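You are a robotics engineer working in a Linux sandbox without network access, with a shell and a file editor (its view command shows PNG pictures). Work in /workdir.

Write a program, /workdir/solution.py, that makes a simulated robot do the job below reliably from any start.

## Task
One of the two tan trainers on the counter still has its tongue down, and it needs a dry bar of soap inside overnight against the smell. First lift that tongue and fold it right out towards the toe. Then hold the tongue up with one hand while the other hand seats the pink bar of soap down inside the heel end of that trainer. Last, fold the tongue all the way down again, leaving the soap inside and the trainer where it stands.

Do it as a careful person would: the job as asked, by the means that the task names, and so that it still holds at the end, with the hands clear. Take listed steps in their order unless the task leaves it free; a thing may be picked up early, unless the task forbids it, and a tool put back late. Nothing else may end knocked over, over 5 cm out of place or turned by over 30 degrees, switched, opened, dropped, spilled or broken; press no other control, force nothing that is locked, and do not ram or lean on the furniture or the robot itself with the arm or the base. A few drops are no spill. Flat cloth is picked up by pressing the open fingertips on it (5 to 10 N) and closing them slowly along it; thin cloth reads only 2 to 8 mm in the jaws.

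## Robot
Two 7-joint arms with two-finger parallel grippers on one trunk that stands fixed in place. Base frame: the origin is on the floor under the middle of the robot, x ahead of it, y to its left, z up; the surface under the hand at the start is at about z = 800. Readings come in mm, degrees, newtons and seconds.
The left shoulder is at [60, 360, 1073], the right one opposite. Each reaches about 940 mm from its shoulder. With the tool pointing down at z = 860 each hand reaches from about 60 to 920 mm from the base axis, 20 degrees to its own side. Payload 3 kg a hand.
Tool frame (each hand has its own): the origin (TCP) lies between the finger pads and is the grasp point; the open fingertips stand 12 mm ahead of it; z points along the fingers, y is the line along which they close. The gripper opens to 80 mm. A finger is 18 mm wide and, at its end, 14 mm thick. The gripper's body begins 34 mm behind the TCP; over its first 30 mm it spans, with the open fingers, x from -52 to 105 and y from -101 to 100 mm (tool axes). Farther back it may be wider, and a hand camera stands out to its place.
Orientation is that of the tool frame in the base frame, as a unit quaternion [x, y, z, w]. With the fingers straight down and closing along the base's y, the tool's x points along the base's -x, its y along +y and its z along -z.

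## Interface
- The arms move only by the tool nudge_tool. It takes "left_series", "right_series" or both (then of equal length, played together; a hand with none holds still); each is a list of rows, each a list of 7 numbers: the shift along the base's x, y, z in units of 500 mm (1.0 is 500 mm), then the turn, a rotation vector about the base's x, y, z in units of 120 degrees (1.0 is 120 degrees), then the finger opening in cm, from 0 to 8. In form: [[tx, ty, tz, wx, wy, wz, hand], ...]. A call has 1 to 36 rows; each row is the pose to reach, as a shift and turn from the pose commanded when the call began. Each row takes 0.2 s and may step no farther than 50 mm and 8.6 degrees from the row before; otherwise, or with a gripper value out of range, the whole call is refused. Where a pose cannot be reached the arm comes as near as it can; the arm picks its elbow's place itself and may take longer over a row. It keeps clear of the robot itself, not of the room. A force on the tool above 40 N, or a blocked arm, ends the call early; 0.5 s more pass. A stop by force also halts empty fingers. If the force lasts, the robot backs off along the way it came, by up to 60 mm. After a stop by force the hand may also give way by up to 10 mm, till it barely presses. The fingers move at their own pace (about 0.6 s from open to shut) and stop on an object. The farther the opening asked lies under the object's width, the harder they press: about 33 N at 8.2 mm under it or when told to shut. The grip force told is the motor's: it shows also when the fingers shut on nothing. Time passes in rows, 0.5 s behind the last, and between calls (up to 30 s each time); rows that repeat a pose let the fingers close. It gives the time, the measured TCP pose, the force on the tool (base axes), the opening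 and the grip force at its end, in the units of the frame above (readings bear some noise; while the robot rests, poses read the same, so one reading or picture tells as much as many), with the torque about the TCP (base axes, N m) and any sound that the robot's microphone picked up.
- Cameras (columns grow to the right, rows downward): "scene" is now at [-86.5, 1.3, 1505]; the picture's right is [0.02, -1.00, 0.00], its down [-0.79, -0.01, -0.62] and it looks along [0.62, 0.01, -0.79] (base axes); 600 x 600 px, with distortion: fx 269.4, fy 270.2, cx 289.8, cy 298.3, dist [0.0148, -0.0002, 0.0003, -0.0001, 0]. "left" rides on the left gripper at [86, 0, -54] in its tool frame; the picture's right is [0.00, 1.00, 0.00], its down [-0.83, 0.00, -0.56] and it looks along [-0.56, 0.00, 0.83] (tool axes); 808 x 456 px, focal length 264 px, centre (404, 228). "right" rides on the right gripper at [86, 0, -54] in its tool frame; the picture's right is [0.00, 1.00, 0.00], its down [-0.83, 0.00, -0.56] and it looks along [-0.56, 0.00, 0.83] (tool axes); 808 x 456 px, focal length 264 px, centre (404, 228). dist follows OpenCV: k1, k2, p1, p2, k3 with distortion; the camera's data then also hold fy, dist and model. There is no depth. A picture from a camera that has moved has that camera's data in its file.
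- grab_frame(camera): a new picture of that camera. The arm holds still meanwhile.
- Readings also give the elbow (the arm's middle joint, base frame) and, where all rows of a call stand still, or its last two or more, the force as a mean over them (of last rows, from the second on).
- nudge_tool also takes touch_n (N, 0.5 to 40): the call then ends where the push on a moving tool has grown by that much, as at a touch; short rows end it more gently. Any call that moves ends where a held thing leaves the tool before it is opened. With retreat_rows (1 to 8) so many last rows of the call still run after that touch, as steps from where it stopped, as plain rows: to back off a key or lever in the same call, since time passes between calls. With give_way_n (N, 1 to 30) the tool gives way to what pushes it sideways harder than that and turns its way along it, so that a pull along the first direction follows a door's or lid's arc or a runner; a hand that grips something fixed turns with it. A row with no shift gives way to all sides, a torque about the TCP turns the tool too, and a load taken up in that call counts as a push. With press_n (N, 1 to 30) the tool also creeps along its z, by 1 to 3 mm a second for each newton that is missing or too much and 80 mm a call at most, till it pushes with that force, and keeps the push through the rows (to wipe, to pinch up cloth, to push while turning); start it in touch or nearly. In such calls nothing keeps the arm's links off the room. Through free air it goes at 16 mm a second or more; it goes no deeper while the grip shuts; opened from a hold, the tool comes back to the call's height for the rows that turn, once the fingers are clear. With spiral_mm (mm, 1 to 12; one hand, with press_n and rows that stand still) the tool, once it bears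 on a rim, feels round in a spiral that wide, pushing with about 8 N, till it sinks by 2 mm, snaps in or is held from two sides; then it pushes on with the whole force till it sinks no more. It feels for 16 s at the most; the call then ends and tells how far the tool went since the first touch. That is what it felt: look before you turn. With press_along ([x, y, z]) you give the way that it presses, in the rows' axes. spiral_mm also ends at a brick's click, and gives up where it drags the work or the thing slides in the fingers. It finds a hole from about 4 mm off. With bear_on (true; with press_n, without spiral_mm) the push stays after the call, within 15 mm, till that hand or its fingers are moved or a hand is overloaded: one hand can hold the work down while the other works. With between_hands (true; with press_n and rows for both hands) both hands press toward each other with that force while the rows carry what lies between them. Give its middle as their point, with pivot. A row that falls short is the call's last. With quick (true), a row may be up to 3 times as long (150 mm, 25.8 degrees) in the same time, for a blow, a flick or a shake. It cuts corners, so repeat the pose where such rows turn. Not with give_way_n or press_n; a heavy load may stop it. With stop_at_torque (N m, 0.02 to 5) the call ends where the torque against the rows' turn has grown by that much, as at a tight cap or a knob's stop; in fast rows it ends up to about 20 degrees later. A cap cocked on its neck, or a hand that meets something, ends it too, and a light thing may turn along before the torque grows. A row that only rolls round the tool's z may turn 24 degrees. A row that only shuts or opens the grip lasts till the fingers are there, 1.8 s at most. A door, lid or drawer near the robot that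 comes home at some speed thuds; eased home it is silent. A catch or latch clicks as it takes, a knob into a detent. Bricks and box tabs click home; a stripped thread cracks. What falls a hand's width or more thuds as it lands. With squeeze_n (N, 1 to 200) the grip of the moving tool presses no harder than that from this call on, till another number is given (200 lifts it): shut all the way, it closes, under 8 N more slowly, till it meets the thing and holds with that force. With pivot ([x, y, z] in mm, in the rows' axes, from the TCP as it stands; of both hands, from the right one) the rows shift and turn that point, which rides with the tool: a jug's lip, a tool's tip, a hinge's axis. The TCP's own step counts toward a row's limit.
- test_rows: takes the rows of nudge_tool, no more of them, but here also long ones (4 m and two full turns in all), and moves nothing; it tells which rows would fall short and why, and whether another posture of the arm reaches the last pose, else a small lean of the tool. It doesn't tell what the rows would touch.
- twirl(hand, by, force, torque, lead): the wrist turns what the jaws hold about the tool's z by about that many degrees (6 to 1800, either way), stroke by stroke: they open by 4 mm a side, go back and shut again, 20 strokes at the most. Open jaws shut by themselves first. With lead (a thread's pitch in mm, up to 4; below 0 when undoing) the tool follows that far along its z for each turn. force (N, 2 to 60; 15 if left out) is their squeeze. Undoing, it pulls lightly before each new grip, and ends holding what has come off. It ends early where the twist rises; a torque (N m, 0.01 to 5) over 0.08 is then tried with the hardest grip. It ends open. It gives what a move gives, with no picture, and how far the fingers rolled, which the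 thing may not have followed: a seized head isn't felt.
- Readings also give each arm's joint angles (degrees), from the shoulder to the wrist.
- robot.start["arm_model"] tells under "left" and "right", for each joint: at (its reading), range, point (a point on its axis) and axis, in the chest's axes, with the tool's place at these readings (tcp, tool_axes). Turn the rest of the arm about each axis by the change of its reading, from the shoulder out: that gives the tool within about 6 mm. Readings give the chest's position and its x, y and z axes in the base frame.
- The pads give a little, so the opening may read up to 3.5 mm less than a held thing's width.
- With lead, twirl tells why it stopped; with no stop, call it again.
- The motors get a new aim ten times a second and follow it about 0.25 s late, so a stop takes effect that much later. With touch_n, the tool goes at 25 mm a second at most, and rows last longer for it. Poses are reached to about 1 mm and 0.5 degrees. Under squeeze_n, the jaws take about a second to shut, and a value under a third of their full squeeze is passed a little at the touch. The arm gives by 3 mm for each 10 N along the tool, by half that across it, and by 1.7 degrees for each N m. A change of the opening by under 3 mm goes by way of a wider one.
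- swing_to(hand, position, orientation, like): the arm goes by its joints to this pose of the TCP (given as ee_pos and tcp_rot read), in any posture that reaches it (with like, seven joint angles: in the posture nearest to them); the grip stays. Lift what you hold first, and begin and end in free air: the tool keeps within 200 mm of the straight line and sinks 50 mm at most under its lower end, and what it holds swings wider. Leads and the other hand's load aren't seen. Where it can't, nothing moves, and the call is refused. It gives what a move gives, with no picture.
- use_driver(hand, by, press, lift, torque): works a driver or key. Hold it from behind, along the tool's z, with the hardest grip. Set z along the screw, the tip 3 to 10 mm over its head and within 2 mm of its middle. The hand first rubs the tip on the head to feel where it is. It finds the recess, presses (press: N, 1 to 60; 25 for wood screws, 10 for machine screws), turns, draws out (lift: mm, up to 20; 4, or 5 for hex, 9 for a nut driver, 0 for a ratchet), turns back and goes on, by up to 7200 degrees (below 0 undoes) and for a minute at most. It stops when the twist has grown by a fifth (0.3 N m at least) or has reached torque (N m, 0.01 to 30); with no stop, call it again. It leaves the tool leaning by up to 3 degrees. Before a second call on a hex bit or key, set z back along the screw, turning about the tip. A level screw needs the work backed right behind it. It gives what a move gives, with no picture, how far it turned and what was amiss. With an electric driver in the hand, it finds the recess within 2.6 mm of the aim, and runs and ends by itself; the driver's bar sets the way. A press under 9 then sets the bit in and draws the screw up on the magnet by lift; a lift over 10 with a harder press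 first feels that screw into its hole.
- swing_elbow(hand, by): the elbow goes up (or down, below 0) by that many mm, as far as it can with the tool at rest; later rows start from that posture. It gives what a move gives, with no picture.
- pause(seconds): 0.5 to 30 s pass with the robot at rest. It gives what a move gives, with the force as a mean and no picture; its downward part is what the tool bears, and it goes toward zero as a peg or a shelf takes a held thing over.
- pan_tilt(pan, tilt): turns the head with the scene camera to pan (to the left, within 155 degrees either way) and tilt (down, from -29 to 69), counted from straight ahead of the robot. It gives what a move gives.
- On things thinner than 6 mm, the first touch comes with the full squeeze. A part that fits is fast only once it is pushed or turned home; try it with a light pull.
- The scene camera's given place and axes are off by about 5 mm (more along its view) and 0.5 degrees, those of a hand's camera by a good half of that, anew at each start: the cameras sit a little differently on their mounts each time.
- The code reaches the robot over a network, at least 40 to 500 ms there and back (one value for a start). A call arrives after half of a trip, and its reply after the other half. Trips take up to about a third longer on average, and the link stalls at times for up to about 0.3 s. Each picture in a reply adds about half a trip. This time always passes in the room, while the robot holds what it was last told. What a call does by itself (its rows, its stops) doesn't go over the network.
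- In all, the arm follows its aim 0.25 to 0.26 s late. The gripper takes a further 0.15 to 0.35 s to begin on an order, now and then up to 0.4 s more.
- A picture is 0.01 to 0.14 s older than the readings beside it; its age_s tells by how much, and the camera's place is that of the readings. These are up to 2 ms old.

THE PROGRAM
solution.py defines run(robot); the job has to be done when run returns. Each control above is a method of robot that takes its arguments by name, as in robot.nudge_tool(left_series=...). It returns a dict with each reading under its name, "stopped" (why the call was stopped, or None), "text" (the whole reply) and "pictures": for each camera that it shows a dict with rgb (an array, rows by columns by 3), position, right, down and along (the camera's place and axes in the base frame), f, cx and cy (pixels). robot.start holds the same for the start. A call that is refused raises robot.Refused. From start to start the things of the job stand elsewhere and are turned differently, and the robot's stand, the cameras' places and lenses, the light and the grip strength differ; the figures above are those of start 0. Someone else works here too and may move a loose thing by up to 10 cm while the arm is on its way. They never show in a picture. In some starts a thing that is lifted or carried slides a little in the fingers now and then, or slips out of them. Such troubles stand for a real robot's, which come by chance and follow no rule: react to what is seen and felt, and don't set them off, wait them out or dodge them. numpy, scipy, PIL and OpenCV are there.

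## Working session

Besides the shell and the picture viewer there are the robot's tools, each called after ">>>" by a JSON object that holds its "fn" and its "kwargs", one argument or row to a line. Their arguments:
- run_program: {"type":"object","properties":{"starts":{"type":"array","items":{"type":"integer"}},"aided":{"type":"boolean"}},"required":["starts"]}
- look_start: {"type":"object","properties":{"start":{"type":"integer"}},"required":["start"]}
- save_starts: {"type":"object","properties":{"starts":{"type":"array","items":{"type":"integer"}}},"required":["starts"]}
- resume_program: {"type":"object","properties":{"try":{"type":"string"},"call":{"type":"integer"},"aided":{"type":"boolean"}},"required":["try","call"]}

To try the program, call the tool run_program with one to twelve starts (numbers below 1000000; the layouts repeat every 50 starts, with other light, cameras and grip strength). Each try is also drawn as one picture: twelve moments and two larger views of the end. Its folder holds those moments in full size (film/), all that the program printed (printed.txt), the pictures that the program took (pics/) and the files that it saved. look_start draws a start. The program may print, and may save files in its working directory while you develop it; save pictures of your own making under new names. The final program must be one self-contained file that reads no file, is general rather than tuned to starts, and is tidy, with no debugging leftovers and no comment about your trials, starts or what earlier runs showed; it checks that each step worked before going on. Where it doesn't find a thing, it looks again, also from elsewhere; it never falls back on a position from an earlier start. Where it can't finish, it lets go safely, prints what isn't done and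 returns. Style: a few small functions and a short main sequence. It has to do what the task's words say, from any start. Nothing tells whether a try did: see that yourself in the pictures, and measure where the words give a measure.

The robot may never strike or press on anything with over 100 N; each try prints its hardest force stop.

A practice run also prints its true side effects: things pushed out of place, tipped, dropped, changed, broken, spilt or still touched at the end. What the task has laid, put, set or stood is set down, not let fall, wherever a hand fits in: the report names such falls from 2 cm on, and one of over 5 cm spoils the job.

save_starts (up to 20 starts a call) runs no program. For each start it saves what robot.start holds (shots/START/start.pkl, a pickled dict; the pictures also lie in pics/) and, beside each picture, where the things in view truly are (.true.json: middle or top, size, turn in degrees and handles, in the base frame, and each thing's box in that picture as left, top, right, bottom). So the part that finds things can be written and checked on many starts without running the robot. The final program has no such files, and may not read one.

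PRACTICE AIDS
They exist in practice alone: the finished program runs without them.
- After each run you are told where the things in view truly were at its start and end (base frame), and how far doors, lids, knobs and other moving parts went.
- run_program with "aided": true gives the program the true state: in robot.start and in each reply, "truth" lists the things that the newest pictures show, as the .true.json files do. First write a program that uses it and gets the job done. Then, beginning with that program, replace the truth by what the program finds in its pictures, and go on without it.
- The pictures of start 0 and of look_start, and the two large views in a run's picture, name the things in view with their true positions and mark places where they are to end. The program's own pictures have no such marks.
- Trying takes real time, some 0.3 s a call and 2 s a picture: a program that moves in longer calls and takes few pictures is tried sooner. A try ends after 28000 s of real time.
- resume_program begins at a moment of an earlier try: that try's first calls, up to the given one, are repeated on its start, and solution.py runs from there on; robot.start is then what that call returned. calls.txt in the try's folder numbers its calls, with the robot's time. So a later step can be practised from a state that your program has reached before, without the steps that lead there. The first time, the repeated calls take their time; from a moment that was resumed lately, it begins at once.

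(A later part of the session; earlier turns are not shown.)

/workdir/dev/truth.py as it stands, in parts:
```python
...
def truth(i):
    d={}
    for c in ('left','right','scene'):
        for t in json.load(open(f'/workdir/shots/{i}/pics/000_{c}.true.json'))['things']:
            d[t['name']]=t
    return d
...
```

```bash
cd /workdir/dev; for f in geo.py truth.py pads.py shoe1.py shoe2.py coarse.py pink.py soap1.py soap2.py; do echo "#### $f"; cat $f; done
```

```text
#### geo.py
import json,glob,numpy as np,cv2
from scipy.spatial.transform import Rotation as Rot
def load(f):
    c=json.load(open(f.replace('.png','.json')))
    for k in ('position','right','down','along'): c[k]=np.array(c[k],float)
    c['rgb']=cv2.imread(f)[:,:,::-1].copy(); return c
def proj(c,P):
    d=np.asarray(P,float)-c['position']; z=d@c['along']; x=d@c['right']/z; y=d@c['down']/z
    if 'dist' in c:
        k1,k2,p1,p2,k3=c['dist']; r=x*x+y*y; g=1+k1*r+k2*r*r+k3*r**3
        x,y=x*g+2*p1*x*y+p2*(r+2*x*x),y*g+p1*(r+2*y*y)+2*p2*x*y
    return np.stack([c['cx']+c['f']*x,c['cy']+c.get('fy',c['f'])*y],-1)
def ortho(c,o,u,v,ur,vr,s=4,grid=10):
    U,V=np.meshgrid(np.arange(ur[0],ur[1],1/s),np.arange(vr[1],vr[0],-1/s))
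    P=np.asarray(o,float)+U[...,None]*np.asarray(u,float)+V[...,None]*np.asarray(v,float)
    m=proj(c,P).astype(np.float32)
    im=cv2.remap(c['rgb'],m[...,0],m[...,1],cv2.INTER_CUBIC)
    if grid:
        g=im.copy()
        for a in range(int(np.ceil(ur[0]/grid))*grid,ur[1],grid):
            x=int((a-ur[0])*s); cv2.line(g,(x,0),(x,g.shape[0]),(255,0,0) if a%(5*grid)==0 else (0,160,255),1)
        for a in range(int(np.ceil(vr[0]/grid))*grid,vr[1],grid):
            y=int((vr[1]-a)*s); cv2.line(g,(0,y),(g.shape[1],y),(255,0,0) if a%(5*grid)==0 else (0,160,255),1)
        im=cv2.addWeighted(im,.7,g,.3,0)
        for a in range(int(np.ceil(ur[0]/50))*50,ur[1],50): cv2.putText(im,str(a),(int((a-ur[0])*s)+2,12),0,.45,(255,0,0),1)
        for a in range(int(np.ceil(vr[0]/50))*50,vr[1],50): cv2.putText(im,str(a),(2,int((vr[1]-a)*s)-2),0,.45,(255,0,0),1)
    return im
def save(f,im): cv2.imwrite(f,np.ascontiguousarray(im[:,:,::-1]))
def tile(ims,n):
    h=max(i.shape[0] for i in ims); w=max(i.shape[1] for i in ims)
    W=np.zeros((h*((len(ims)+n-1)//n),w*n,3),np.uint8)
    for j,i in enumerate(ims): W[h*(j//n):h*(j//n)+i.shape[0],w*(j%n):w*(j%n)+i.shape[1]]=i
    return W
#### truth.py
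import json,pickle,numpy as np
def truth(i):
    d={}
    for c in ('left','right','scene'):
        for t in json.load(open(f'/workdir/shots/{i}/pics/000_{c}.true.json'))['things']:
            d[t['name']]=t
    return d
def start(i): return pickle.load(open(f'/workdir/shots/{i}/start.pkl','rb'))
if __name__=='__main__':
    names={}
    for i in range(50):
        d=truth(i); s=start(i)
        for n in d: names[n]=names.get(n,0)+1
        out=f'{i:2d} '
        for side in ('left','right'):
            t=d.get(side+' tan trainer'); g=d.get(side+' shoe tongue')
            out+=f"{side[0]} {[int(x) for x in t['centre']]} y{t['yaw']:3.0f}" if t else 'none'
            out+=f" a{g['now']:4.0f} | " if g else ' none | '
        t=d.get('bar of soap')
        out+=f"soap {[int(x) for x in t['centre']]} {[int(x) for x in t['size']]} y{t['yaw']:4.0f}" if t else 'no soap'
        print(out, [int(x) for x in s['left_ee_pos']],[int(x) for x in s['right_ee_pos']], s['head pan, tilt'])
    print(names)
#### pads.py
import sys; sys.path.insert(0,'/workdir/dev'); sys.path.insert(0,'/workdir/src')
from a_geometry import *
from truth import start
import geo
np.set_printoptions(suppress=True,linewidth=200,precision=2)
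class Picture:
    def __init__(self, data, frame=Pose()):
        self.rgb = data['rgb'].astype(np.float32)
        axes = np.column_stack([data['right'], data['down'], data['along']])
        self.camera = frame * Pose(data['position'], Rotation.from_matrix(axes))
        self.focal = np.array([data['f'], data.get('fy') or data['f']]); self.centre = np.array([data['cx'], data['cy']])
        grey = self.rgb.mean(axis=2); self.grey = grey / np.percentile(grey, 85)
    def project(self, points):
        local = self.camera.inverse()(points)
        return self.centre + self.focal * local[..., :2] / np.maximum(local[..., 2:], 1)
def sample(image, pixels):
    return cv2.remap(image, pixels.astype(np.float32), None, cv2.INTER_LINEAR, borderMode=cv2.BORDER_REPLICATE)
def edge_points(lines, spacing):
    P=[];T=[]
    for line in lines:
        line=np.array(line,float)
        for a,b in zip(line,line[1:]):
            n=max(1,round(np.linalg.norm(b-a)/spacing))
            for k in range(n): P.append(a+(b-a)*(k+.5)/n); T.append((b-a)/np.linalg.norm(b-a))
    P=np.array(P);T=np.array(T)
    return np.vstack([P,P*[1,-1,1]]), np.vstack([T,-T*[1,-1,1]])
def contrast(pic, P, Q, w):
    a=pic.project(P); d=pic.project(Q)-a; n=d[...,::-1]*[1,-1]/np.linalg.norm(d,axis=-1,keepdims=True)
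    g=cv2.GaussianBlur(pic.grey,(0,0),.7*w)
    return np.tanh(2*(sample(g,a+w*n)-sample(g,a-w*n)))
def pad(w,x=8.8,z0=-6,z1=12,yi=1.5,yo=10.5):
    h=w/2
    return [[(x,h+yi,z1),(x,h+yo,z1),(x,h+yo,z0),(-x,h+yo,z0),(-x,h+yi,z0)]]
def calib(pic,lines):
    P,T=edge_points(lines,1.5); best=np.zeros(3); A=pic.camera.rotation.as_matrix()
    for step,w in ((2,4),(1,2.5),(.4,1.5),(.15,1)):
        c=best+step*grid(*[range(-4,5)]*3)
        s=contrast(pic,P-c[:,None],P+T-c[:,None],w).mean(1); best=c[s.argmax()]
    return best,s.max()
def toolpose(s,h): return Pose(s[h+'_ee_pos'],Rotation.from_quat(s[h+'_tcp_rot']))
if __name__=='__main__':
    data=[]
    for i in range(50):
        s=start(i)
        for h in ('left','right'): data.append((i,h,Picture(s['pictures'][h],toolpose(s,h).inverse()),s[h+'_gripper_width']))
    for kw in ({},dict(yo=11.5,yi=2.5),dict(x=9.3),dict(z1=12.7),dict(z1=11.3),dict(x=8.3)):
        R=[np.r_[calib(p,pad(w,**kw))] for i,h,p,w in data[:20]]; print(kw,np.mean(R,0),np.mean(R,0)[3].round(4))
    R=np.array([np.r_[calib(p,pad(w)),p.camera.place] for i,h,p,w in data])
    for k in (0,1):
        r=R[k::2]; print('shift mean',r[:,:4].mean(0),'sd',r[:,:4].std(0),'given',r[:,4:].mean(0),r[:,4:].std(0),'true',(r[:,4:]+r[:,:3]).mean(0),(r[:,4:]+r[:,:3]).std(0), 'min score',r[:,3].min())
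    print(R[:12])
#### shoe1.py
from pads import *
import glob, truth
PAD=np.array([(7.7,3,11.2),(7.8,9.6,11.2),(9.4,8.9,-4.1),(-11.4,7.1,-5.7),(-11.6,.5,-5.8)])
def views(run,i):
    s=start(i); piv=truth.truth(i)['right shoe tongue']['pivot']; S=standing(piv[0],piv[1],8); out={}
    for h in ('left','right'):
        p=Picture(s['pictures'][h],toolpose(s,h).inverse()); t,sc=calib(p,[PAD+[0,40,0]])
        tc=p.camera.rotation.inv().apply(t); out[h]=[]
        for f in sorted(glob.glob(f'/workdir/runs/{run}_start{i}/pics/*{h}.png'))[1:]:
            q=Picture(geo.load(f),S.inverse()); q.camera=q.camera*Pose(tc); out[h].append(q)
    return out
def ortho(p,z,ur=(-230,30),vr=(-70,70),s=5):
    V,U=np.meshgrid(np.arange(vr[0],vr[1],1/s),np.arange(ur[0],ur[1],1/s))
    im=sample(p.rgb,p.project(np.stack([U,V,U*0+z],-1))); im=np.clip(im/np.percentile(p.rgb,85),0,1)**.7*255
    im=im.astype(np.uint8); g=im.copy()
    for a in range(ur[0],ur[1],10): cv2.line(g,(0,(a-ur[0])*s),(im.shape[1],(a-ur[0])*s),(255,0,0) if a%50==0 else (0,160,255),1); cv2.putText(g,str(a),(0,(a-ur[0])*s-2),0,.4,(255,0,0))
    for a in range(vr[0],vr[1],10): cv2.line(g,((a-vr[0])*s,0),((a-vr[0])*s,im.shape[0]),(255,0,0) if a%50==0 else (0,160,255),1)
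    return cv2.addWeighted(im,.6,g,.4,0)
if __name__=='__main__':
    V=views('024',1)
    geo.save('m.png',geo.tile([ortho(V['right'][0],910),ortho(V['right'][1],910)],2))
#### shoe2.py
from shoe1 import *
L=dict(
 arc=[(-172,-29,905),(-186,-21,908),(-196,-13,910),(-199.5,-2.5,910),(-196,8,910),(-186,15,908),(-172,22,905)],
 thr_r=[(-110,-30,908),(-126,-38,908)], thr_l=[(-126,33,908),(-110,24,908)],
 tip=[(-108,23,910),(-110,8,912),(-110,-15,912),(-107,-28,910)],
 side_r=[(-98,-33,911),(-75,-33,909),(-48,-29,904),(-28,-24,897),(-10,-20,893)][::1],
 side_l=[(-10,20,893),(-28,25,897),(-48,30,904),(-75,33,909),(-98,33,911)],
 heel=[(-190,-27,914),(-204,-17,919),(-209.5,-2.5,921),(-204,12,919),(-190,22,914)])
L={k:np.array(v,float) for k,v in L.items()}
def ep(C,n=4):
    return np.vstack([a+(b-a)*((np.arange(n)[:,None]+.5)/n) for a,b in zip(C,C[1:])]), np.repeat(np.diff(C,axis=0),n,0)*.02
def meas(pic,P,T,r):
    a=pic.project(P); d=pic.project(P+T)-a; n=d[...,::-1]*[1,-1]/np.linalg.norm(d,axis=-1,keepdims=True)
    g=cv2.GaussianBlur(pic.grey,(0,0),1); o=np.arange(-r,r+.01,.1)
    X=a[:,None]+o[None,:,None]*n[:,None]; c=sample(g,X+1.2*n[:,None])-sample(g,X-1.2*n[:,None])
    c=cv2.GaussianBlur(c,(9,1),2)
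    return a+o[c.argmax(1)][:,None]*n,n,c.max(1)*((c.argmax(1)>0)&(c.argmax(1)<len(o)-1))
if __name__=='__main__':
  cams=[v for i in (0,1) for v in views('024',i).values()]
  pics=[(i,p) for i,v in enumerate(cams) for p in v[:4]]
  st=np.zeros((4,3)); keys=list(L); cut=np.cumsum([len(L[k]) for k in keys])[:-1]; X0=np.vstack(list(L.values())); X=X0.copy()
  def pts(X):
    e=[ep(c) for c in np.split(X,cut)]; return np.vstack([a for a,b in e]),np.vstack([b for a,b in e])
  for it in range(6):
    P,T=pts(X); M=[]
    for j,(i,p) in enumerate(pics):
        a=stood(P,[st[i]])[0]; M.append(meas(p,a,stood(P+T,[st[i]])[0]-a,5 if it<3 else 2.5))
    def res(x):
        c=x[:X.size].reshape(-1,3); s=x[X.size:].reshape(-1,3); P=pts(c)[0]
        out=[((p.project(stood(P,[s[i]])[0])-q)*n).sum(1)*(k>.03)*(1 if j%4<2 else .3) for j,((i,p),(q,n,k)) in enumerate(zip(pics,M))]
        return np.r_[np.concatenate(out),30*s.mean(0),.15*(c-X0).ravel()]
    s=least_squares(res,np.r_[X.ravel(),st.ravel()],loss='soft_l1',f_scale=.3); X=s.x[:X.size].reshape(-1,3); st=s.x[X.size:].reshape(-1,3)
  print('stands',st, 'heel',stood(np.array([[-140,0,0.]]),st)[:,0])
  K=np.array([m[2] for m in M]); e=np.cumsum([(len(L[k])-1)*4 for k in keys])[:-1]
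  for k,c,kk in zip(keys,np.split(X,cut),np.split(K,e,axis=1)): print(k,c.round(1).tolist(),'\n    contrast',kk[1::4].mean(1),kk[1::4].reshape(4,-1,4).mean((0,2)))
  ims=[]
  for i,p in pics[1::4]:
    im=cv2.resize(p.rgb[30:400,280:530],None,fx=1.6,fy=1.6).astype(np.uint8).copy()
    for q in p.project(stood(pts(X)[0],[st[i]])[0]): cv2.circle(im,tuple(((q-[280,30]+.5)*1.6).astype(int)),1,(255,0,0),-1)
    ims.append(im)
  geo.save('m.png',geo.tile(ims,4))
#### coarse.py
from pads import *
import truth,time
def scene(i):
    d=start(i)['pictures']['scene']; p=Picture(d); k1=d['dist'][0]
    def project(points):
        l=p.camera.inverse()(points); x=l[...,:2]/np.maximum(l[...,2:],1)
        return p.centre+p.focal*x*(1+k1*(x*x).sum(-1,keepdims=True))
    p.project=project; return p
M=np.array([(-95,0,914,.7),(-95,20,913,.7),(-70,0,911,.7),(-70,20,910,.7),(-45,0,905,.7),(-45,18,904,.7),(-22,10,897,.7),
 (-122,0,905,.2),(-122,16,905,.2),(-145,0,905,.2),(-145,20,905,.2),(-168,8,905,.2),
 (-140,46,908,.8),(-162,37,903,.8),(-122,35,906,.8),(-10,34,875,.4),(-45,42,870,.4),
 (-208,0,890,.5),(-212,0,858,.2),(-208,20,860,.2),(-220,0,820,.7),(-212,26,820,.7),(-250,0,800,1),(-245,40,800,1),(-215,66,800,.9)],float)
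def full(M):
    F=np.vstack([M,(M*[1,-1,1,1])[M[:,1]>0]]); F[F[:,0]<-110,1]-=2.5; return F
def ncc(p,F,st,blur):
    g=cv2.GaussianBlur(p.grey,(0,0),blur); out=[]
    t=F[:,3]-F[:,3].mean(); t/=np.linalg.norm(t)
    for part in np.array_split(st,len(st)//20000+1):
        s=sample(g,p.project(stood(F[:,:3],part))); s=s-s.mean(1,keepdims=True)
        out.append(s@t/np.sqrt((s*s).sum(1)+.1))
    return np.concatenate(out)
if __name__=='__main__':
  P=[scene(i) for i in range(50)]; T=[]
  for i in range(50):
    g=truth.truth(i)['right shoe tongue']; T.append([*g['pivot'][:2],np.degrees(np.arctan2(-g['axis'][0],g['axis'][1]))])
  T=np.array(T); F=full(M)
  for it in range(2):
    A=[];S=[]
    for p,t in zip(P,T):
        st=t+grid(range(-24,25,2),range(-20,21,2),[0]); b=st[ncc(p,F,st,1).argmax()]; A.append(b-t)
        S.append(sample(cv2.GaussianBlur(p.grey,(0,0),1),p.project(stood(F[:,:3],[b])))[0])
    F[:,3]=np.mean(S,0); print('offset',np.mean(A,0),np.std(A,0))
  print(np.c_[F,np.std(S,0)])
  n=len(M); M2=M.copy(); M2[:,3]=F[:n,3]; M2[M[:,1]>0,3]=(F[:n,3][M[:,1]>0]+F[n:,3])/2; M2[:,3]=M2[:,3].round(1); print(M2.tolist())
  F=full(M2); st=grid(range(480,900,8),range(-250,350,8),range(-48,61,6)); print(len(st)); t0=time.time()
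  for i in range(0,50):
    s=ncc(P[i],F,st,1.2); b=st[s.argmax()]; far=np.hypot(*(st[:,:2]-b[:2]).T)>60
    print(i,b-T[i],s.max().round(2),s[far].max().round(2),st[far][s[far].argmax()]-T[i]) if i%5==0 or s.max()-s[far].max()<.15 or np.abs(b-T[i]).max()>16 else 0
  print((time.time()-t0)/50)
#### pink.py
import sys; sys.path.insert(0,'/workdir/dev')
import geo,glob,numpy as np,cv2
def pink(rgb):
    f=cv2.GaussianBlur(rgb.astype(np.float32),(0,0),.8)+8
    g=f.mean(2); lo,hi=np.percentile(g,(60,90)); w=np.median(f[(g>=lo)&(g<=hi)],axis=0)
    l=np.log(f/w); return l[...,0]-l[...,1], l[...,2]-l[...,1], l.mean(2)
fs=['shots/%d/pics/000_scene.png'%i for i in (1,2)]+['runs/015_start16/pics/010_left.png','runs/015_start16/pics/023_left.png','runs/015_start16/pics/031_right.png','runs/019_start16/pics/066_right.png']+sorted(glob.glob('runs/023_start16/pics/*right.png'))[-1:]+sorted(glob.glob('runs/013_start0/pics/*right.png'))[-1:]
ims=[]
for f in fs:
    rgb=geo.load(f)['rgb']; r,b,l=pink(rgb)
    m=(r>.17)&(b>.05*r-.02)&(b<.8*r)&(r<.9)
    n,lab,st,c=cv2.connectedComponentsWithStats(m.astype(np.uint8))
    for k in np.argsort(-st[1:,4])[:3]+1:
        s=lab==k; print(f,st[k],'r',np.percentile(r[s],(5,50,95)).round(2),'b',np.percentile(b[s],(5,50,95)).round(2),'l',np.percentile(l[s],(5,50,95)).round(2))
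    v=rgb.copy(); e=cv2.morphologyEx(m.astype(np.uint8),cv2.MORPH_GRADIENT,np.ones((2,2)))>0; v[e]=(0,255,0); ims.append(v[:456] if 'scene' not in f else v[80:536])
geo.save('dev/m.png',cv2.resize(geo.tile(ims,2),None,fx=.85,fy=.85,interpolation=cv2.INTER_AREA))
#### soap1.py
from shoe1 import *
from lib import soap_grips
def pink(rgb):
    f=cv2.GaussianBlur(rgb,(0,0),.8)+8
    g=f.mean(2); lo,hi=np.percentile(g,(60,90)); w=np.median(f[(g>=lo)&(g<=hi)],axis=0)
    l=np.log(f/w); r,b=l[...,0]-l[...,1], l[...,2]-l[...,1]
    m=(r>.18)&(b>.1*r)&(b<.7*r)&(r<.7)
    c=max(cv2.findContours(m.astype(np.uint8),cv2.RETR_EXTERNAL,cv2.CHAIN_APPROX_NONE)[0],key=cv2.contourArea)[:,0]
    return c.astype(float)
def gauge(P,sh):
    a,b,c,p,q=sh
    return ((np.abs(P[...,0]/a)**p+np.abs(P[...,1]/b)**p)**(q/p)+np.abs(P[...,2]/c)**q)**(1/q)
def miss(pic,px,pose,sh):
    C=pose.inverse()*pic.camera; d=C.rotation.apply(np.c_[(px-pic.centre)/pic.focal,np.ones(len(px))]); d/=np.linalg.norm(d,axis=1)[:,None]
    t=-(d@C.place)[:,None]+np.linspace(-45,45,61); P=C.place+t[...,None]*d[:,None]; g=gauge(P,sh); k=g.argmin(1); i=np.arange(len(k))
    Q=P[i,k]; lat=np.linalg.norm(Q-(Q*d).sum(1)[:,None]*d,axis=1)
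    return (1-1/g[i,k])*lat
s=start(16); mount={}
for h in ('left','right'):
    p=Picture(s['pictures'][h],toolpose(s,h).inverse()); t,sc=calib(p,[PAD+[0,40,0]]); mount[h]=Pose(p.camera.place+t,p.camera.rotation); print(h,mount[h].place)
def held(f,h):
    p=Picture(geo.load('/workdir/runs/'+f)); p.camera=mount[h]; return p
pL,RL,pR,RR=soap_grips(); F=turn('x',-90)   # own soap frame: x long, y width, z top face
GL=Pose(pL,RL).inverse()*F; GR=Pose(pR,RR).inverse()*F
obs=[(held('015_start16/pics/010_left.png','left'),GL),(held('015_start16/pics/014_left.png','left'),GL),(held('015_start16/pics/031_right.png','right'),GR),(held('019_start16/pics/066_right.png','right'),GR)]
px=[pink(p.rgb)[::6] for p,_ in obs]
def pose(G,x): return G*Pose(x[:3],Rotation.from_rotvec(np.radians(x[3:])))
def res(x,fix):
    sh=np.r_[43.5,28.5,15,x[3:5]] if fix else x[:5]
    return np.concatenate([miss(p,c,pose(G,x[5+6*k:11+6*k]),sh) for k,((p,G),c) in enumerate(zip(obs,px))]+[.1*x[5:]])
for fix in (1,0):
    r=least_squares(res,np.r_[43.5,28.5,15,3.5,3,np.zeros(24)],args=(fix,),loss='soft_l1',f_scale=.4,diff_step=1e-3)
    print(r.x[:5],np.sqrt(np.mean(r.fun**2)),np.median(np.abs(r.fun))); print(r.x[5:].reshape(-1,6))
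#### soap2.py
from shoe1 import *
from lib import soap_grips
def pink(rgb):
    f=cv2.GaussianBlur(rgb,(0,0),.8)+8
    g=f.mean(2); lo,hi=np.percentile(g,(60,90)); w=np.median(f[(g>=lo)&(g<=hi)],axis=0)
    l=np.log(f/w); r,b=l[...,0]-l[...,1], l[...,2]-l[...,1]
    m=(r>.18)&(b>.1*r)&(b<.7*r)&(r<.7)
    c=max(cv2.findContours(m.astype(np.uint8),cv2.RETR_EXTERNAL,cv2.CHAIN_APPROX_NONE)[0],key=cv2.contourArea)[:,0]
    return c.astype(float)
def gauge(P,sh):
    a,b,c,p,q=sh
    return ((np.abs(P[...,0]/a)**p+np.abs(P[...,1]/b)**p)**(q/p)+np.abs(P[...,2]/c)**q)**(1/q)
def miss(pic,px,pose,sh):
    C=pose.inverse()*pic.camera; d=C.rotation.apply(np.c_[(px-pic.centre)/pic.focal,np.ones(len(px))]); d/=np.linalg.norm(d,axis=1)[:,None]
    t=-(d@C.place)[:,None]+np.linspace(-45,45,61); P=C.place+t[...,None]*d[:,None]; g=gauge(P,sh); k=g.argmin(1); i=np.arange(len(k))
    Q=P[i,k]; lat=np.linalg.norm(Q-(Q*d).sum(1)[:,None]*d,axis=1)
    return (1-1/g[i,k])*lat
s=start(16); mount={}
for h in ('left','right'):
    p=Picture(s['pictures'][h],toolpose(s,h).inverse()); t,sc=calib(p,[PAD+[0,40,0]]); mount[h]=Pose(p.camera.place+t,p.camera.rotation); print(h,mount[h].place)
def held(f,h):
    p=Picture(geo.load('/workdir/runs/'+f)); p.camera=mount[h]; return p
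pL,RL,pR,RR=soap_grips(); F=turn('x',-90)   # own soap frame: x long, y width, z top face
GL=Pose(pL,RL).inverse()*F; GR=Pose(pR,RR).inverse()*F
obs=[(held('015_start16/pics/010_left.png','left'),GL),(held('015_start16/pics/014_left.png','left'),GL),(held('015_start16/pics/031_right.png','right'),GR),(held('019_start16/pics/066_right.png','right'),GR)]
px=[pink(p.rgb)[::6] for p,_ in obs]
def pose(G,x): return G*Pose(x[:3],Rotation.from_rotvec(np.radians(x[3:])))

D=np.array([[np.cos(a),np.sin(a)] for a in np.linspace(0,2*np.pi,36,endpoint=False)]).T
sp=lambda x,e:np.sign(x)*np.abs(x)**e
A,B=np.meshgrid(np.linspace(0,2*np.pi,96,endpoint=False)+.01,np.linspace(-1.5,1.5,31))
def superell(a,b,c,e1,e2): return np.stack([a*sp(np.cos(A),e1)*sp(np.cos(B),e2),b*sp(np.sin(A),e1)*sp(np.cos(B),e2),c*sp(np.sin(B),e2)],-1).reshape(-1,3)
def rr(a,b,c,r,e2):
    k=sp(np.cos(B),e2); return np.stack([k*(np.sign(np.cos(A))*(a-r)+r*np.cos(A)),k*(np.sign(np.sin(A))*(b-r)+r*np.sin(A)),c*sp(np.sin(B),e2)],-1).reshape(-1,3)
def box(a,b,c,r,rz):
    return np.stack([np.sign(np.cos(A))*(a-r)+(r-rz+rz*np.cos(B))*np.cos(A),np.sign(np.sin(A))*(b-r)+(r-rz+rz*np.cos(B))*np.sin(A),np.sign(B)*(c-rz)+rz*np.sin(B)],-1).reshape(-1,3)
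px=[pink(p.rgb) for p,_ in obs]
for f,x0 in ((superell,[.55,.6]),(rr,[22,.6]),(box,[22,12])):
  def res(x):
    M=f(43.5,*x[:4])
    return np.concatenate([((p.project(pose(G,x[4+6*k:10+6*k])(M))@D).max(0)-(c@D).max(0)-.3) for k,((p,G),c) in enumerate(zip(obs,px))]+[.15*x[4:]])
  r=least_squares(res,np.r_[28.5,15,x0,np.zeros(24)],loss='soft_l1',f_scale=1)
  print(f.__name__,r.x[:4],np.sqrt(np.mean(r.fun[:144]**2)),np.median(np.abs(r.fun[:144]))); print(r.x[4:].reshape(-1,6))
```

```bash
cd /workdir/dev; for f in kin.py hand_over.py ho2.py follow.py; do echo "#### $f"; cat $f; done; cat ../shots/0/*.true.json | head -c 3000; ls ../shots/0 ../shots/0/*
```

```text
#### kin.py
import pickle,numpy as np
from scipy.spatial.transform import Rotation as Rot
from scipy.optimize import least_squares
M=pickle.load(open('/workdir/shots/0/start.pkl','rb'))['arm_model']
C=np.array([0,0,1073.])
def fk(h,q):
    m=M[h]; R=np.eye(3); t=np.zeros(3); pts=[]
    for p,a,q0,qq in zip(m['point'],m['axis'],m['at'],q):
        p=np.array(p); a=np.array(a)/np.linalg.norm(a)
        pts.append(R@p+t+C)
        r=Rot.from_rotvec(a*np.radians(qq-q0)).as_matrix()
        t=R@(p-r@p)+t; R=R@r
    return R@np.array(m['tcp'])+t+C, Rot.from_matrix(R@np.array(m['tool_axes']).T), np.array(pts)
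def ik(h,p,R,q0,w=.02):
    rg=np.array(M[h]['range']); mid=rg.mean(1); half=(rg[:,1]-rg[:,0])/2
    def f(q):
        a,b,_=fk(h,q)
        return np.r_[a-p,(b*R.inv()).as_rotvec()*300,w*(q-q0),2*((q-mid)/half)**3]
    s=least_squares(f,np.clip(q0,rg[:,0]+1,rg[:,1]-1),bounds=(rg[:,0],rg[:,1]),max_nfev=60)
    return s.x,np.linalg.norm(s.fun[:6]),np.min(half-np.abs(s.x-mid))
def box(lo,hi,s=4):
    ax=[np.linspace(a,b,max(2,int((b-a)/s)+1)) for a,b in zip(lo,hi)]
    P=np.stack(np.meshgrid(*ax,indexing='ij'),-1); m=np.ones(P.shape[:3],bool); m[1:-1,1:-1,1:-1]=False
    return P[m]
def hand(g):
    out={'body':np.vstack([box((-22,-102,-60),(22,102,-34)),box((-30,-98,-100),(30,98,-60))]),'box':box((-52,-16,-75),(-25,16,-38)),'cam':np.vstack([box((72,-15,-75),(105,15,-42)),box((25,-5,-95),(75,5,-65))]),'link':box((-45,-45,-260),(45,45,-100),8)}
    f=np.vstack([box((-9,0,-6),(9,14,12),3),box((-10,5,-15),(10,20,-6),3),box((-10.5,10,-34),(10.5,26,-15),3)])+[0,g/2,0]
    out['finger']=np.vstack([f,f*[1,-1,1]]); return out
#### hand_over.py
import sys; sys.path.insert(0,'/workdir/dev')
from kin import *; from lib import frame
from scipy.spatial import cKDTree
def poses(phi,d,t,aR,wR,s=1):
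    f,tt=np.radians(phi),np.radians(t)
    # soap frame x=a, z=w(up in shoe), y=n
    zL=np.array([-np.sin(f),-s*np.cos(f),0]); RL=frame(zL,[-np.cos(f),s*np.sin(f),0]); pL=np.array([d,0,0])-3*zL
    zR=np.array([np.sin(tt),0,-np.cos(tt)]); RR=frame(zR,[-1,0,0]); pR=np.array([aR,0,wR])-3*zR
    return pL,RL,pR,RR
if __name__=='__main__':
  for phi,d,t,aR,wR in [(45,24,30,15,13),(45,24,30,5,13),(45,27,30,18,13),(40,24,30,15,13),(30,24,30,15,13),(45,24,40,15,13),(45,24,20,15,13),(60,24,30,18,13),(90,24,30,18,13)]:
    pL,RL,pR,RR=poses(phi,d,t,aR,wR)
    A=hand(62);B=hand(46); res=[]
    for a in A:
        T=cKDTree(RL.apply(A[a])+pL)
        for b in B: res.append((round(T.query(RR.apply(B[b])+pR)[0].min(),1).item(),a,b))
    print(phi,d,t,aR,wR,sorted(res)[:4])
#### ho2.py
import sys; sys.path.insert(0,'/workdir/dev')
from follow import *
def clear(*g):
    pL,RL,pR,RR=poses(*g)
    A=hand(62);B=hand(46); res=[]
    for a in A:
        T=cKDTree(RL.apply(A[a])+pL)
        for b in B: res.append((round(T.query(RR.apply(B[b])+pR)[0].min(),1).item(),a,b))
    return sorted(res)[:4]
for g in [(45,24,30,15,13),(0,27,36,0,13),(10,27,36,0,13),(15,26,36,0,13),(20,26,36,0,13),(25,26,30,0,13),(25,26,36,0,13),(10,27,40,-3,13),(15,26,40,-3,13),(15,26,45,0,13),(0,26,45,-3,13)]: print(g,clear(*g))
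pL,RL,pR,RR=poses(15,26,38,0,13)
for c in ([340,-20,980],[400,-20,1000]):
  for psi in (-10,10,30):
   for pit in (0,20):
    for rho in (35,50):
     W=Rot.from_euler('z',psi,degrees=True)*Rot.from_euler('y',-pit,degrees=True)*Rot.from_euler('x',rho,degrees=True)
     out=f'{c} psi{psi} pit{pit} rho{rho}'
     for h,p,R,q in (('left',pL,RL,qL),('right',pR,RR,qR)):
        x,e,m=follow(h,q,W.apply(p)+c,W*R,5)
        pts=fk(h,x)[2]
        out+=f' | {x.round().astype(int).tolist()} e{e:.0f} m{m:.0f} wr{pts[4].round().astype(int).tolist()}'
     print(out)
#### follow.py
import sys; sys.path.insert(0,'/workdir/dev')
from hand_over import *
from lib import Shoe,DOWN
np.set_printoptions(suppress=True,linewidth=200)
qL=np.array(M['left']['at']);qR=np.array(M['right']['at'])
def follow(h,q,p,R,n=8):
    p0,R0,_=fk(h,q); d=(R*R0.inv()).as_rotvec(); mm=99;ee=0
    for k in range(1,n+1):
        q,e,m=ik(h,p0+(p-p0)*k/n,Rot.from_rotvec(d*k/n)*R0,q,.05); mm=min(mm,m); ee=max(ee,e)
    return q,ee,mm
if __name__=='__main__':
 for c in ([400,-60,1005],[440,-40,1005]):
  for psi in (20,35,50):
   for rho in (20,35,50):
    pL,RL,pR,RR=poses(45,24,30,15,13,1)
    W=Rot.from_euler('z',psi,degrees=True)*Rot.from_euler('x',rho,degrees=True)
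    out=f'{c} psi{psi} rho{rho}'
    for h,p,R,q in (('left',pL,RL,qL),('right',pR,RR,qR)):
        x,e,m=follow(h,q,W.apply(p)+c,W*R)
        pts=fk(h,x)[2]
        out+=f' | {x.round().astype(int).tolist()} e{e:.0f} m{m:.0f} wr{pts[4].round().astype(int).tolist()}'
    print(out)
 for c in ([330,-30],[370,-130],[472,-214]):
  for psi in (-30,0,30,60,90,120,150,180,210):
    P=Shoe(c,psi); R=P.tool(-45); p=P.at(24,0,817)
    q,e,m=follow('left',qL,P.at(0,0,1000),P.tool(0) if psi<170 else Shoe(c,150).tool(0)); x,e,m=follow('left',q,p,R)
    print(c,psi,x.round().astype(int).tolist(),f'e{e:.0f} m{m:.0f}',fk('left',x)[2][4].round())
../shots/0/start.pkl

../shots/0:
pics
start.pkl

../shots/0/pics:
000_left.json
000_left.png
000_left.true.json
000_right.json
000_right.png
000_right.true.json
000_scene.json
000_scene.png
000_scene.true.jsoncat: '../shots/0/*.true.json': No such file or directory
```

```bash
cd /workdir; python dev/truth.py; python - <<'E'
import sys; sys.path.insert(0,'dev')
from truth import *
for k,v in truth(0).items(): print(k,{a:b for a,b in v.items() if a not in('name','box')})
E
ls runs/023_start16 runs/023_start16/pics runs/024_start0/pics
```

```text
 0 l [661, 192, 861] y 10 a 160 | r [644, 63, 861] y  8 a  -0 | soap [370, -86, 815] [87, 57, 30] y  -7 [564, 338, 1139] [627, -250, 1224] [1.0, 51.8]
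 1 l [611, 192, 861] y 10 a 160 | r [594, 63, 861] y  8 a  -0 | soap [340, -127, 815] [87, 57, 30] y-151 [588, 292, 1131] [657, -170, 1206] [7.4, 43.7]
 2 l [611, 192, 861] y 10 a 160 | r [594, 63, 861] y  8 a  -0 | soap [409, -176, 815] [87, 57, 30] y -67 [490, 224, 1153] [602, -263, 1221] [-18.6, 45.5]
 3 l [661, 192, 861] y 10 a 160 | r [644, 63, 861] y  8 a  -0 | soap [480, -172, 815] [87, 57, 30] y -98 [494, 195, 1152] [540, -187, 1167] [-12.2, 37.4]
 4 l [611, 242, 861] y 10 a 160 | r [594, 113, 861] y  8 a  -0 | soap [334, -31, 815] [87, 57, 30] y -32 [417, 308, 1191] [571, -110, 1139] [15.1, 46.9]
 5 l [661, 142, 861] y 10 a 160 | none a  -0 | soap [377, -180, 815] [87, 57, 30] y -62 [594, 278, 1208] [499, -240, 1172] [0.4, 54.8]
 6 l [711, 192, 861] y 10 a 160 | r [694, 63, 861] y  8 a  -0 | soap [527, -132, 815] [87, 57, 30] y  14 [563, 256, 1180] [585, -216, 1196] [-12.6, 50.8]
 7 l [711, 192, 861] y 10 a 160 | r [694, 63, 861] y  8 a  -0 | soap [487, -114, 815] [87, 57, 30] y 156 [574, 251, 1118] [594, -158, 1165] [-1.3, 48.1]
 8 l [661, 192, 861] y 10 a 160 | r [644, 63, 861] y  8 a  -0 | soap [450, -211, 815] [87, 57, 30] y-104 [549, 199, 1185] [579, -266, 1156] [-4.4, 41.5]
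 9 l [661, 192, 861] y 10 a 160 | r [644, 63, 861] y  8 a  -0 | soap [418, -96, 815] [87, 57, 30] y-136 [525, 291, 1158] [585, -170, 1179] [-8.7, 38.2]
10 l [711, 242, 861] y 10 none | none a  -0 | soap [496, -124, 815] [87, 57, 30] y-127 [467, 303, 1205] [570, -120, 1215] [11.2, 44.9]
11 l [661, 192, 861] y 10 a 160 | r [644, 63, 861] y  8 a  -0 | soap [377, -123, 815] [87, 57, 30] y -45 [522, 230, 1214] [562, -153, 1158] [-10.3, 54.5]
12 none none | r [694, 113, 861] y  8 a  -0 | soap [420, -29, 815] [87, 57, 30] y-147 [471, 317, 1225] [617, -118, 1141] [19.1, 46.2]
13 l [661, 192, 861] y 10 a 160 | r [644, 63, 861] y  8 a  -0 | soap [427, -161, 815] [87, 57, 30] y -49 [534, 206, 1178] [568, -264, 1225] [-5.0, 44.7]
14 l [711, 192, 861] y 10 a 160 | r [694, 63, 861] y  8 a  -0 | soap [444, -172, 815] [87, 57, 30] y 135 [531, 213, 1151] [544, -156, 1196] [-14.4, 37.0]
15 l [661, 192, 861] y 10 a 160 | r [644, 63, 861] y  8 a  -0 | soap [392, -96, 815] [87, 57, 30] y-125 [514, 249, 1123] [515, -221, 1128] [4.1, 39.4]
16 l [711, 192, 861] y 10 a 160 | r [694, 63, 861] y  8 a  -0 | soap [433, -129, 815] [87, 57, 30] y  -6 [495, 246, 1155] [561, -219, 1222] [-8.6, 39.0]
17 l [661, 192, 861] y 10 a 160 | r [644, 63, 861] y  8 a  -0 | soap [365, -69, 815] [87, 57, 30] y  79 [495, 198, 1147] [529, -135, 1131] [14.0, 41.4]
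18 l [661, 192, 861] y 10 a 160 | r [644, 63, 861] y  8 a  -0 | soap [416, -193, 815] [87, 57, 30] y-165 [492, 228, 1126] [552, -209, 1128] [-16.5, 39.0]
19 l [661, 242, 861] y 10 a 160 | r [644, 113, 861] y  8 a  -0 | soap [417, -76, 815] [87, 57, 30] y  51 [605, 333, 1189] [591, -147, 1207] [-7.4, 39.0]
20 l [711, 192, 861] y 10 a 160 | r [694, 63, 861] y  8 a  -0 | soap [489, -174, 815] [87, 57, 30] y   7 [593, 350, 1177] [529, -195, 1139] [7.2, 37.9]
21 l [611, 192, 861] y 10 a 160 | none a  -0 | soap [380, -174, 815] [87, 57, 30] y 104 [591, 214, 1207] [611, -219, 1163] [-13.6, 44.2]
22 l [611, 192, 861] y 10 a 160 | r [594, 63, 861] y  8 a  -0 | soap [432, -183, 815] [87, 57, 30] y 136 [585, 219, 1201] [492, -165, 1123] [-17.0, 40.4]
23 l [661, 192, 861] y 10 a 160 | none a  -0 | soap [472, -214, 815] [87, 57, 30] y 122 [601, 299, 1206] [522, -231, 1183] [-13.9, 53.2]
24 l [661, 242, 861] y 10 a 160 | none a  -0 | soap [387, -88, 815] [87, 57, 30] y -60 [490, 334, 1223] [518, -88, 1222] [12.2, 55.2]
25 l [661, 192, 861] y 10 a 160 | r [644, 63, 861] y  8 a  -0 | soap [376, -66, 815] [87, 57, 30] y -81 [560, 281, 1147] [494, -207, 1177] [-9.5, 42.9]
26 l [711, 192, 861] y 10 a 160 | r [694, 63, 861] y  8 a  -0 | soap [467, -74, 815] [87, 57, 30] y  88 [574, 340, 1126] [633, -173, 1190] [-3.9, 46.7]
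27 l [611, 192, 861] y 10 a 160 | r [594, 63, 861] y  8 a  -0 | soap [372, -92, 815] [87, 57, 30] y 157 [529, 303, 1204] [520, -154, 1217] [15.0, 46.6]
28 l [661, 242, 861] y 10 a 160 | r [644, 113, 861] y  8 a  -0 | soap [374, -14, 815] [87, 57, 30] y  20 [555, 280, 1177] [619, -173, 1215] [-6.9, 40.7]
29 none a 160 | none a  -0 | soap [441, -179, 815] [87, 57, 30] y  82 [566, 324, 1227] [576, -233, 1150] [6.2, 48.9]
30 l [661, 242, 861] y 10 a 160 | r [644, 113, 861] y  8 a  -0 | soap [428, -147, 815] [87, 57, 30] y 140 [534, 333, 1140] [553, -223, 1200] [5.4, 51.2]
31 l [711, 142, 861] y 10 a 160 | none a  -0 | soap [458, -180, 815] [87, 57, 30] y-100 [604, 308, 1180] [481, -249, 1211] [-17.8, 40.9]
32 l [711, 192, 861] y 10 a 160 | r [694, 63, 861] y  8 a  -0 | soap [459, -113, 815] [87, 57, 30] y-165 [539, 219, 1124] [623, -194, 1173] [0.9, 52.0]
33 l [611, 242, 861] y 10 a 160 | none a  -0 | soap [401, -72, 815] [87, 57, 30] y 112 [485, 361, 1156] [621, -150, 1168] [5.6, 40.0]
34 l [711, 192, 861] y 10 none | none a  -0 | soap [441, -104, 815] [87, 57, 30] y -50 [535, 318, 1218] [627, -261, 1190] [-12.8, 40.3]
35 l [611, 242, 861] y 10 a 160 | r [594, 113, 861] y  8 a  -0 | soap [558, -26, 815] [87, 57, 30] y  14 [597, 351, 1142] [598, -96, 1154] [14.1, 37.6]
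36 l [661, 142, 861] y 10 a 160 | none a  -0 | soap [438, -133, 815] [87, 57, 30] y -85 [574, 275, 1213] [558, -286, 1164] [2.5, 43.9]
37 l [611, 192, 861] y 10 a 160 | r [594, 63, 861] y  8 a  -0 | soap [378, -142, 815] [87, 57, 30] y -57 [496, 225, 1152] [562, -166, 1134] [-16.8, 44.9]
38 l [611, 142, 861] y 10 a 160 | r [594, 13, 861] y  8 a  -0 | soap [367, -131, 815] [87, 57, 30] y  23 [518, 266, 1129] [565, -249, 1129] [0.7, 49.4]
39 l [661, 192, 861] y 10 a 160 | r [644, 63, 861] y  8 a  -0 | soap [390, -65, 815] [87, 57, 30] y -68 [557, 302, 1166] [578, -192, 1130] [9.7, 47.6]
40 l [611, 192, 861] y 10 a 160 | none a  -0 | soap [326, -74, 815] [87, 57, 30] y -55 [563, 314, 1158] [548, -237, 1213] [16.5, 47.0]
41 none a 160 | none a  -0 | soap [396, -212, 815] [87, 57, 30] y 159 [624, 271, 1210] [556, -276, 1120] [-16.4, 50.2]
42 l [661, 142, 861] y 10 a 160 | r [644, 13, 861] y  8 a  -0 | soap [468, -209, 815] [87, 57, 30] y 129 [614, 264, 1223] [558, -221, 1170] [3.4, 36.0]
43 l [711, 192, 861] y 10 none | none a  -0 | soap [475, -159, 815] [87, 57, 30] y  93 [513, 224, 1215] [612, -285, 1211] [-6.9, 42.7]
44 l [661, 192, 861] y 10 a 160 | r [644, 63, 861] y  8 a  -0 | soap [417, -165, 815] [87, 57, 30] y 125 [506, 209, 1197] [511, -174, 1137] [-14.6, 40.2]
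45 l [611, 192, 861] y 10 a 160 | r [594, 63, 861] y  8 a  -0 | soap [362, -136, 815] [87, 57, 30] y  69 [466, 269, 1210] [567, -209, 1157] [-13.3, 56.4]
46 l [711, 192, 861] y 10 a 160 | r [694, 63, 861] y  8 a  -0 | soap [513, -94, 815] [87, 57, 30] y  18 [606, 241, 1135] [660, -205, 1192] [13.7, 32.8]
47 l [611, 242, 861] y 10 a 160 | r [594, 113, 861] y  8 a  -0 | soap [400, -122, 815] [87, 57, 30] y 162 [447, 254, 1161] [605, -129, 1215] [-12.5, 52.7]
48 l [611, 192, 861] y 10 a 160 | r [594, 63, 861] y  8 a  -0 | soap [392, -96, 815] [87, 57, 30] y 135 [473, 277, 1133] [598, -192, 1211] [-1.7, 56.3]
49 l [661, 192, 861] y 10 a 160 | r [533, 23, 861] y  4 a  -0 | soap [399, -162, 815] [87, 57, 30] y  88 [552, 278, 1127] [508, -257, 1204] [-18.3, 42.8]
{'right shoe tongue': 50, 'bar of soap': 50, 'inside of the right trainer': 50, 'tile cleaner bottle trigger': 49, 'toothbrush': 48, 'clear plastic box': 42, 'left tan trainer': 47, 'left shoe tongue': 46, 'clear lid': 33, 'spray head': 17, 'dial': 46, 'dryer door': 18, 'tile cleaner bottle': 24, 'bottle cap': 32, 'right tan trainer': 37, 'sponge': 35, 'shoe soap bottle': 1, 'kitchen timer': 31, 'shoelace': 47, 'yellow-green cloth': 4, 'spray switch': 9}
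right shoe tongue {'centre': [652.0, 64.0, 904.0], 'handles': [[613.0, 59.0, 911.0]], 'moves': 'turns', 'axis': [-0.14, 0.99, 0.0], 'pivot': [710.0, 73.0, 888.0], 'now': -0.0, 'shut_open': [0.0, 160.0]}
bar of soap {'centre': [370.0, -86.0, 815.0], 'size': [87.0, 57.0, 30.0], 'yaw': -7.0, 'tilt': 0, 'foot_top_z': [800.0, 830.0]}
inside of the right trainer {'top': [645.0, 61.0, 836.0], 'size': [276.0, 92.0], 'yaw': 8.0}
tile cleaner bottle trigger {'centre': [847.0, -306.0, 1025.0], 'handles': [[845.0, -299.0, 1020.0]], 'moves': 'turns', 'axis': [-0.94, -0.34, 0.0], 'pivot': [849.0, -310.0, 1048.0], 'now': -0.0, 'shut_open': [0.0, 20.0]}
toothbrush {'centre': [688.0, 338.0, 863.0], 'size': [192.0, 13.0, 13.0], 'yaw': 51.0, 'tilt': 2, 'foot_top_z': [855.0, 871.0]}
clear plastic box {'centre': [697.0, 336.0, 830.0], 'size': [109.0, 164.0, 53.0], 'yaw': -78.0, 'tilt': 1, 'foot_top_z': [803.0, 857.0]}
left tan trainer {'centre': [661.0, 192.0, 861.0], 'size': [309.0, 118.0, 121.0], 'yaw': 10.0, 'tilt': 0, 'foot_top_z': [800.0, 921.0]}
left shoe tongue {'centre': [786.0, 214.0, 892.0], 'handles': [[825.0, 221.0, 899.0]], 'moves': 'turns', 'axis': [-0.18, 0.98, 0.0], 'pivot': [726.0, 203.0, 888.0], 'now': 159.7, 'shut_open': [0.0, 160.0]}
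clear lid {'centre': [696.0, 341.0, 802.0], 'size': [112.0, 166.0, 3.0], 'yaw': -78.0, 'tilt': 1, 'foot_top_z': [800.0, 805.0]}
spray head {'centre': [819.0, 633.0, 1105.0], 'handles': [[822.0, 634.0, 1110.0]], 'moves': 'turns', 'axis': [0.0, -1.0, 0.0], 'pivot': [832.0, 634.0, 1126.0], 'now': 0.0, 'shut_open': [-25.0, 30.0]}
dial {'centre': [720.0, -350.0, 848.0], 'moves': 'turns', 'axis': [0.0, 0.0, -1.0], 'pivot': [720.0, -350.0, 839.0], 'now': 0.0, 'shut_open': [0.0, 355.0]}
dryer door {'centre': [596.0, -606.0, 1022.0], 'handles': [[553.0, -435.0, 1025.0]], 'moves': 'turns', 'axis': [0.0, 0.0, 1.0], 'pivot': [591.0, -817.0, 1000.0], 'now': 0.0, 'shut_open': [0.0, 115.0]}
tile cleaner bottle {'centre': [860.0, -340.0, 935.0], 'size': [111.0, 58.0, 270.0], 'yaw': -70.0, 'tilt': 0, 'foot_top_z': [800.0, 1070.0]}
bottle cap {'centre': [904.0, 126.0, 1028.0], 'size': [31.0, 31.0, 16.0], 'yaw': -140.0, 'tilt': 0, 'foot_top_z': [1020.0, 1036.0]}
right tan trainer {'centre': [644.0, 63.0, 861.0], 'size': [309.0, 117.0, 121.0], 'yaw': 8.0, 'tilt': 0, 'foot_top_z': [800.0, 921.0]}
sponge {'centre': [750.0, -265.0, 816.0], 'corners': [[799.0, -243.0, 803.0], [711.0, -228.0, 803.0], [701.0, -287.0, 817.0], [789.0, -302.0, 829.0]], 'top_z': 832.0}
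runs/023_start16:
calls.txt
film
film.png
pics
printed.txt
solution.py

runs/023_start16/pics:
094_right.json
094_right.png

runs/024_start0/pics:
000_left.json
000_left.png
000_right.json
000_right.png
000_scene.json
000_scene.png
005_scene.json
005_scene.png
008_left.json
008_left.png
012_left.json
012_left.png
015_left.json
015_left.png
019_left.json
019_left.png
022_left.json
022_left.png
028_right.json
028_right.png
031_right.json
031_right.png
035_right.json
035_right.png
038_right.json
038_right.png
042_right.json
042_right.png
```

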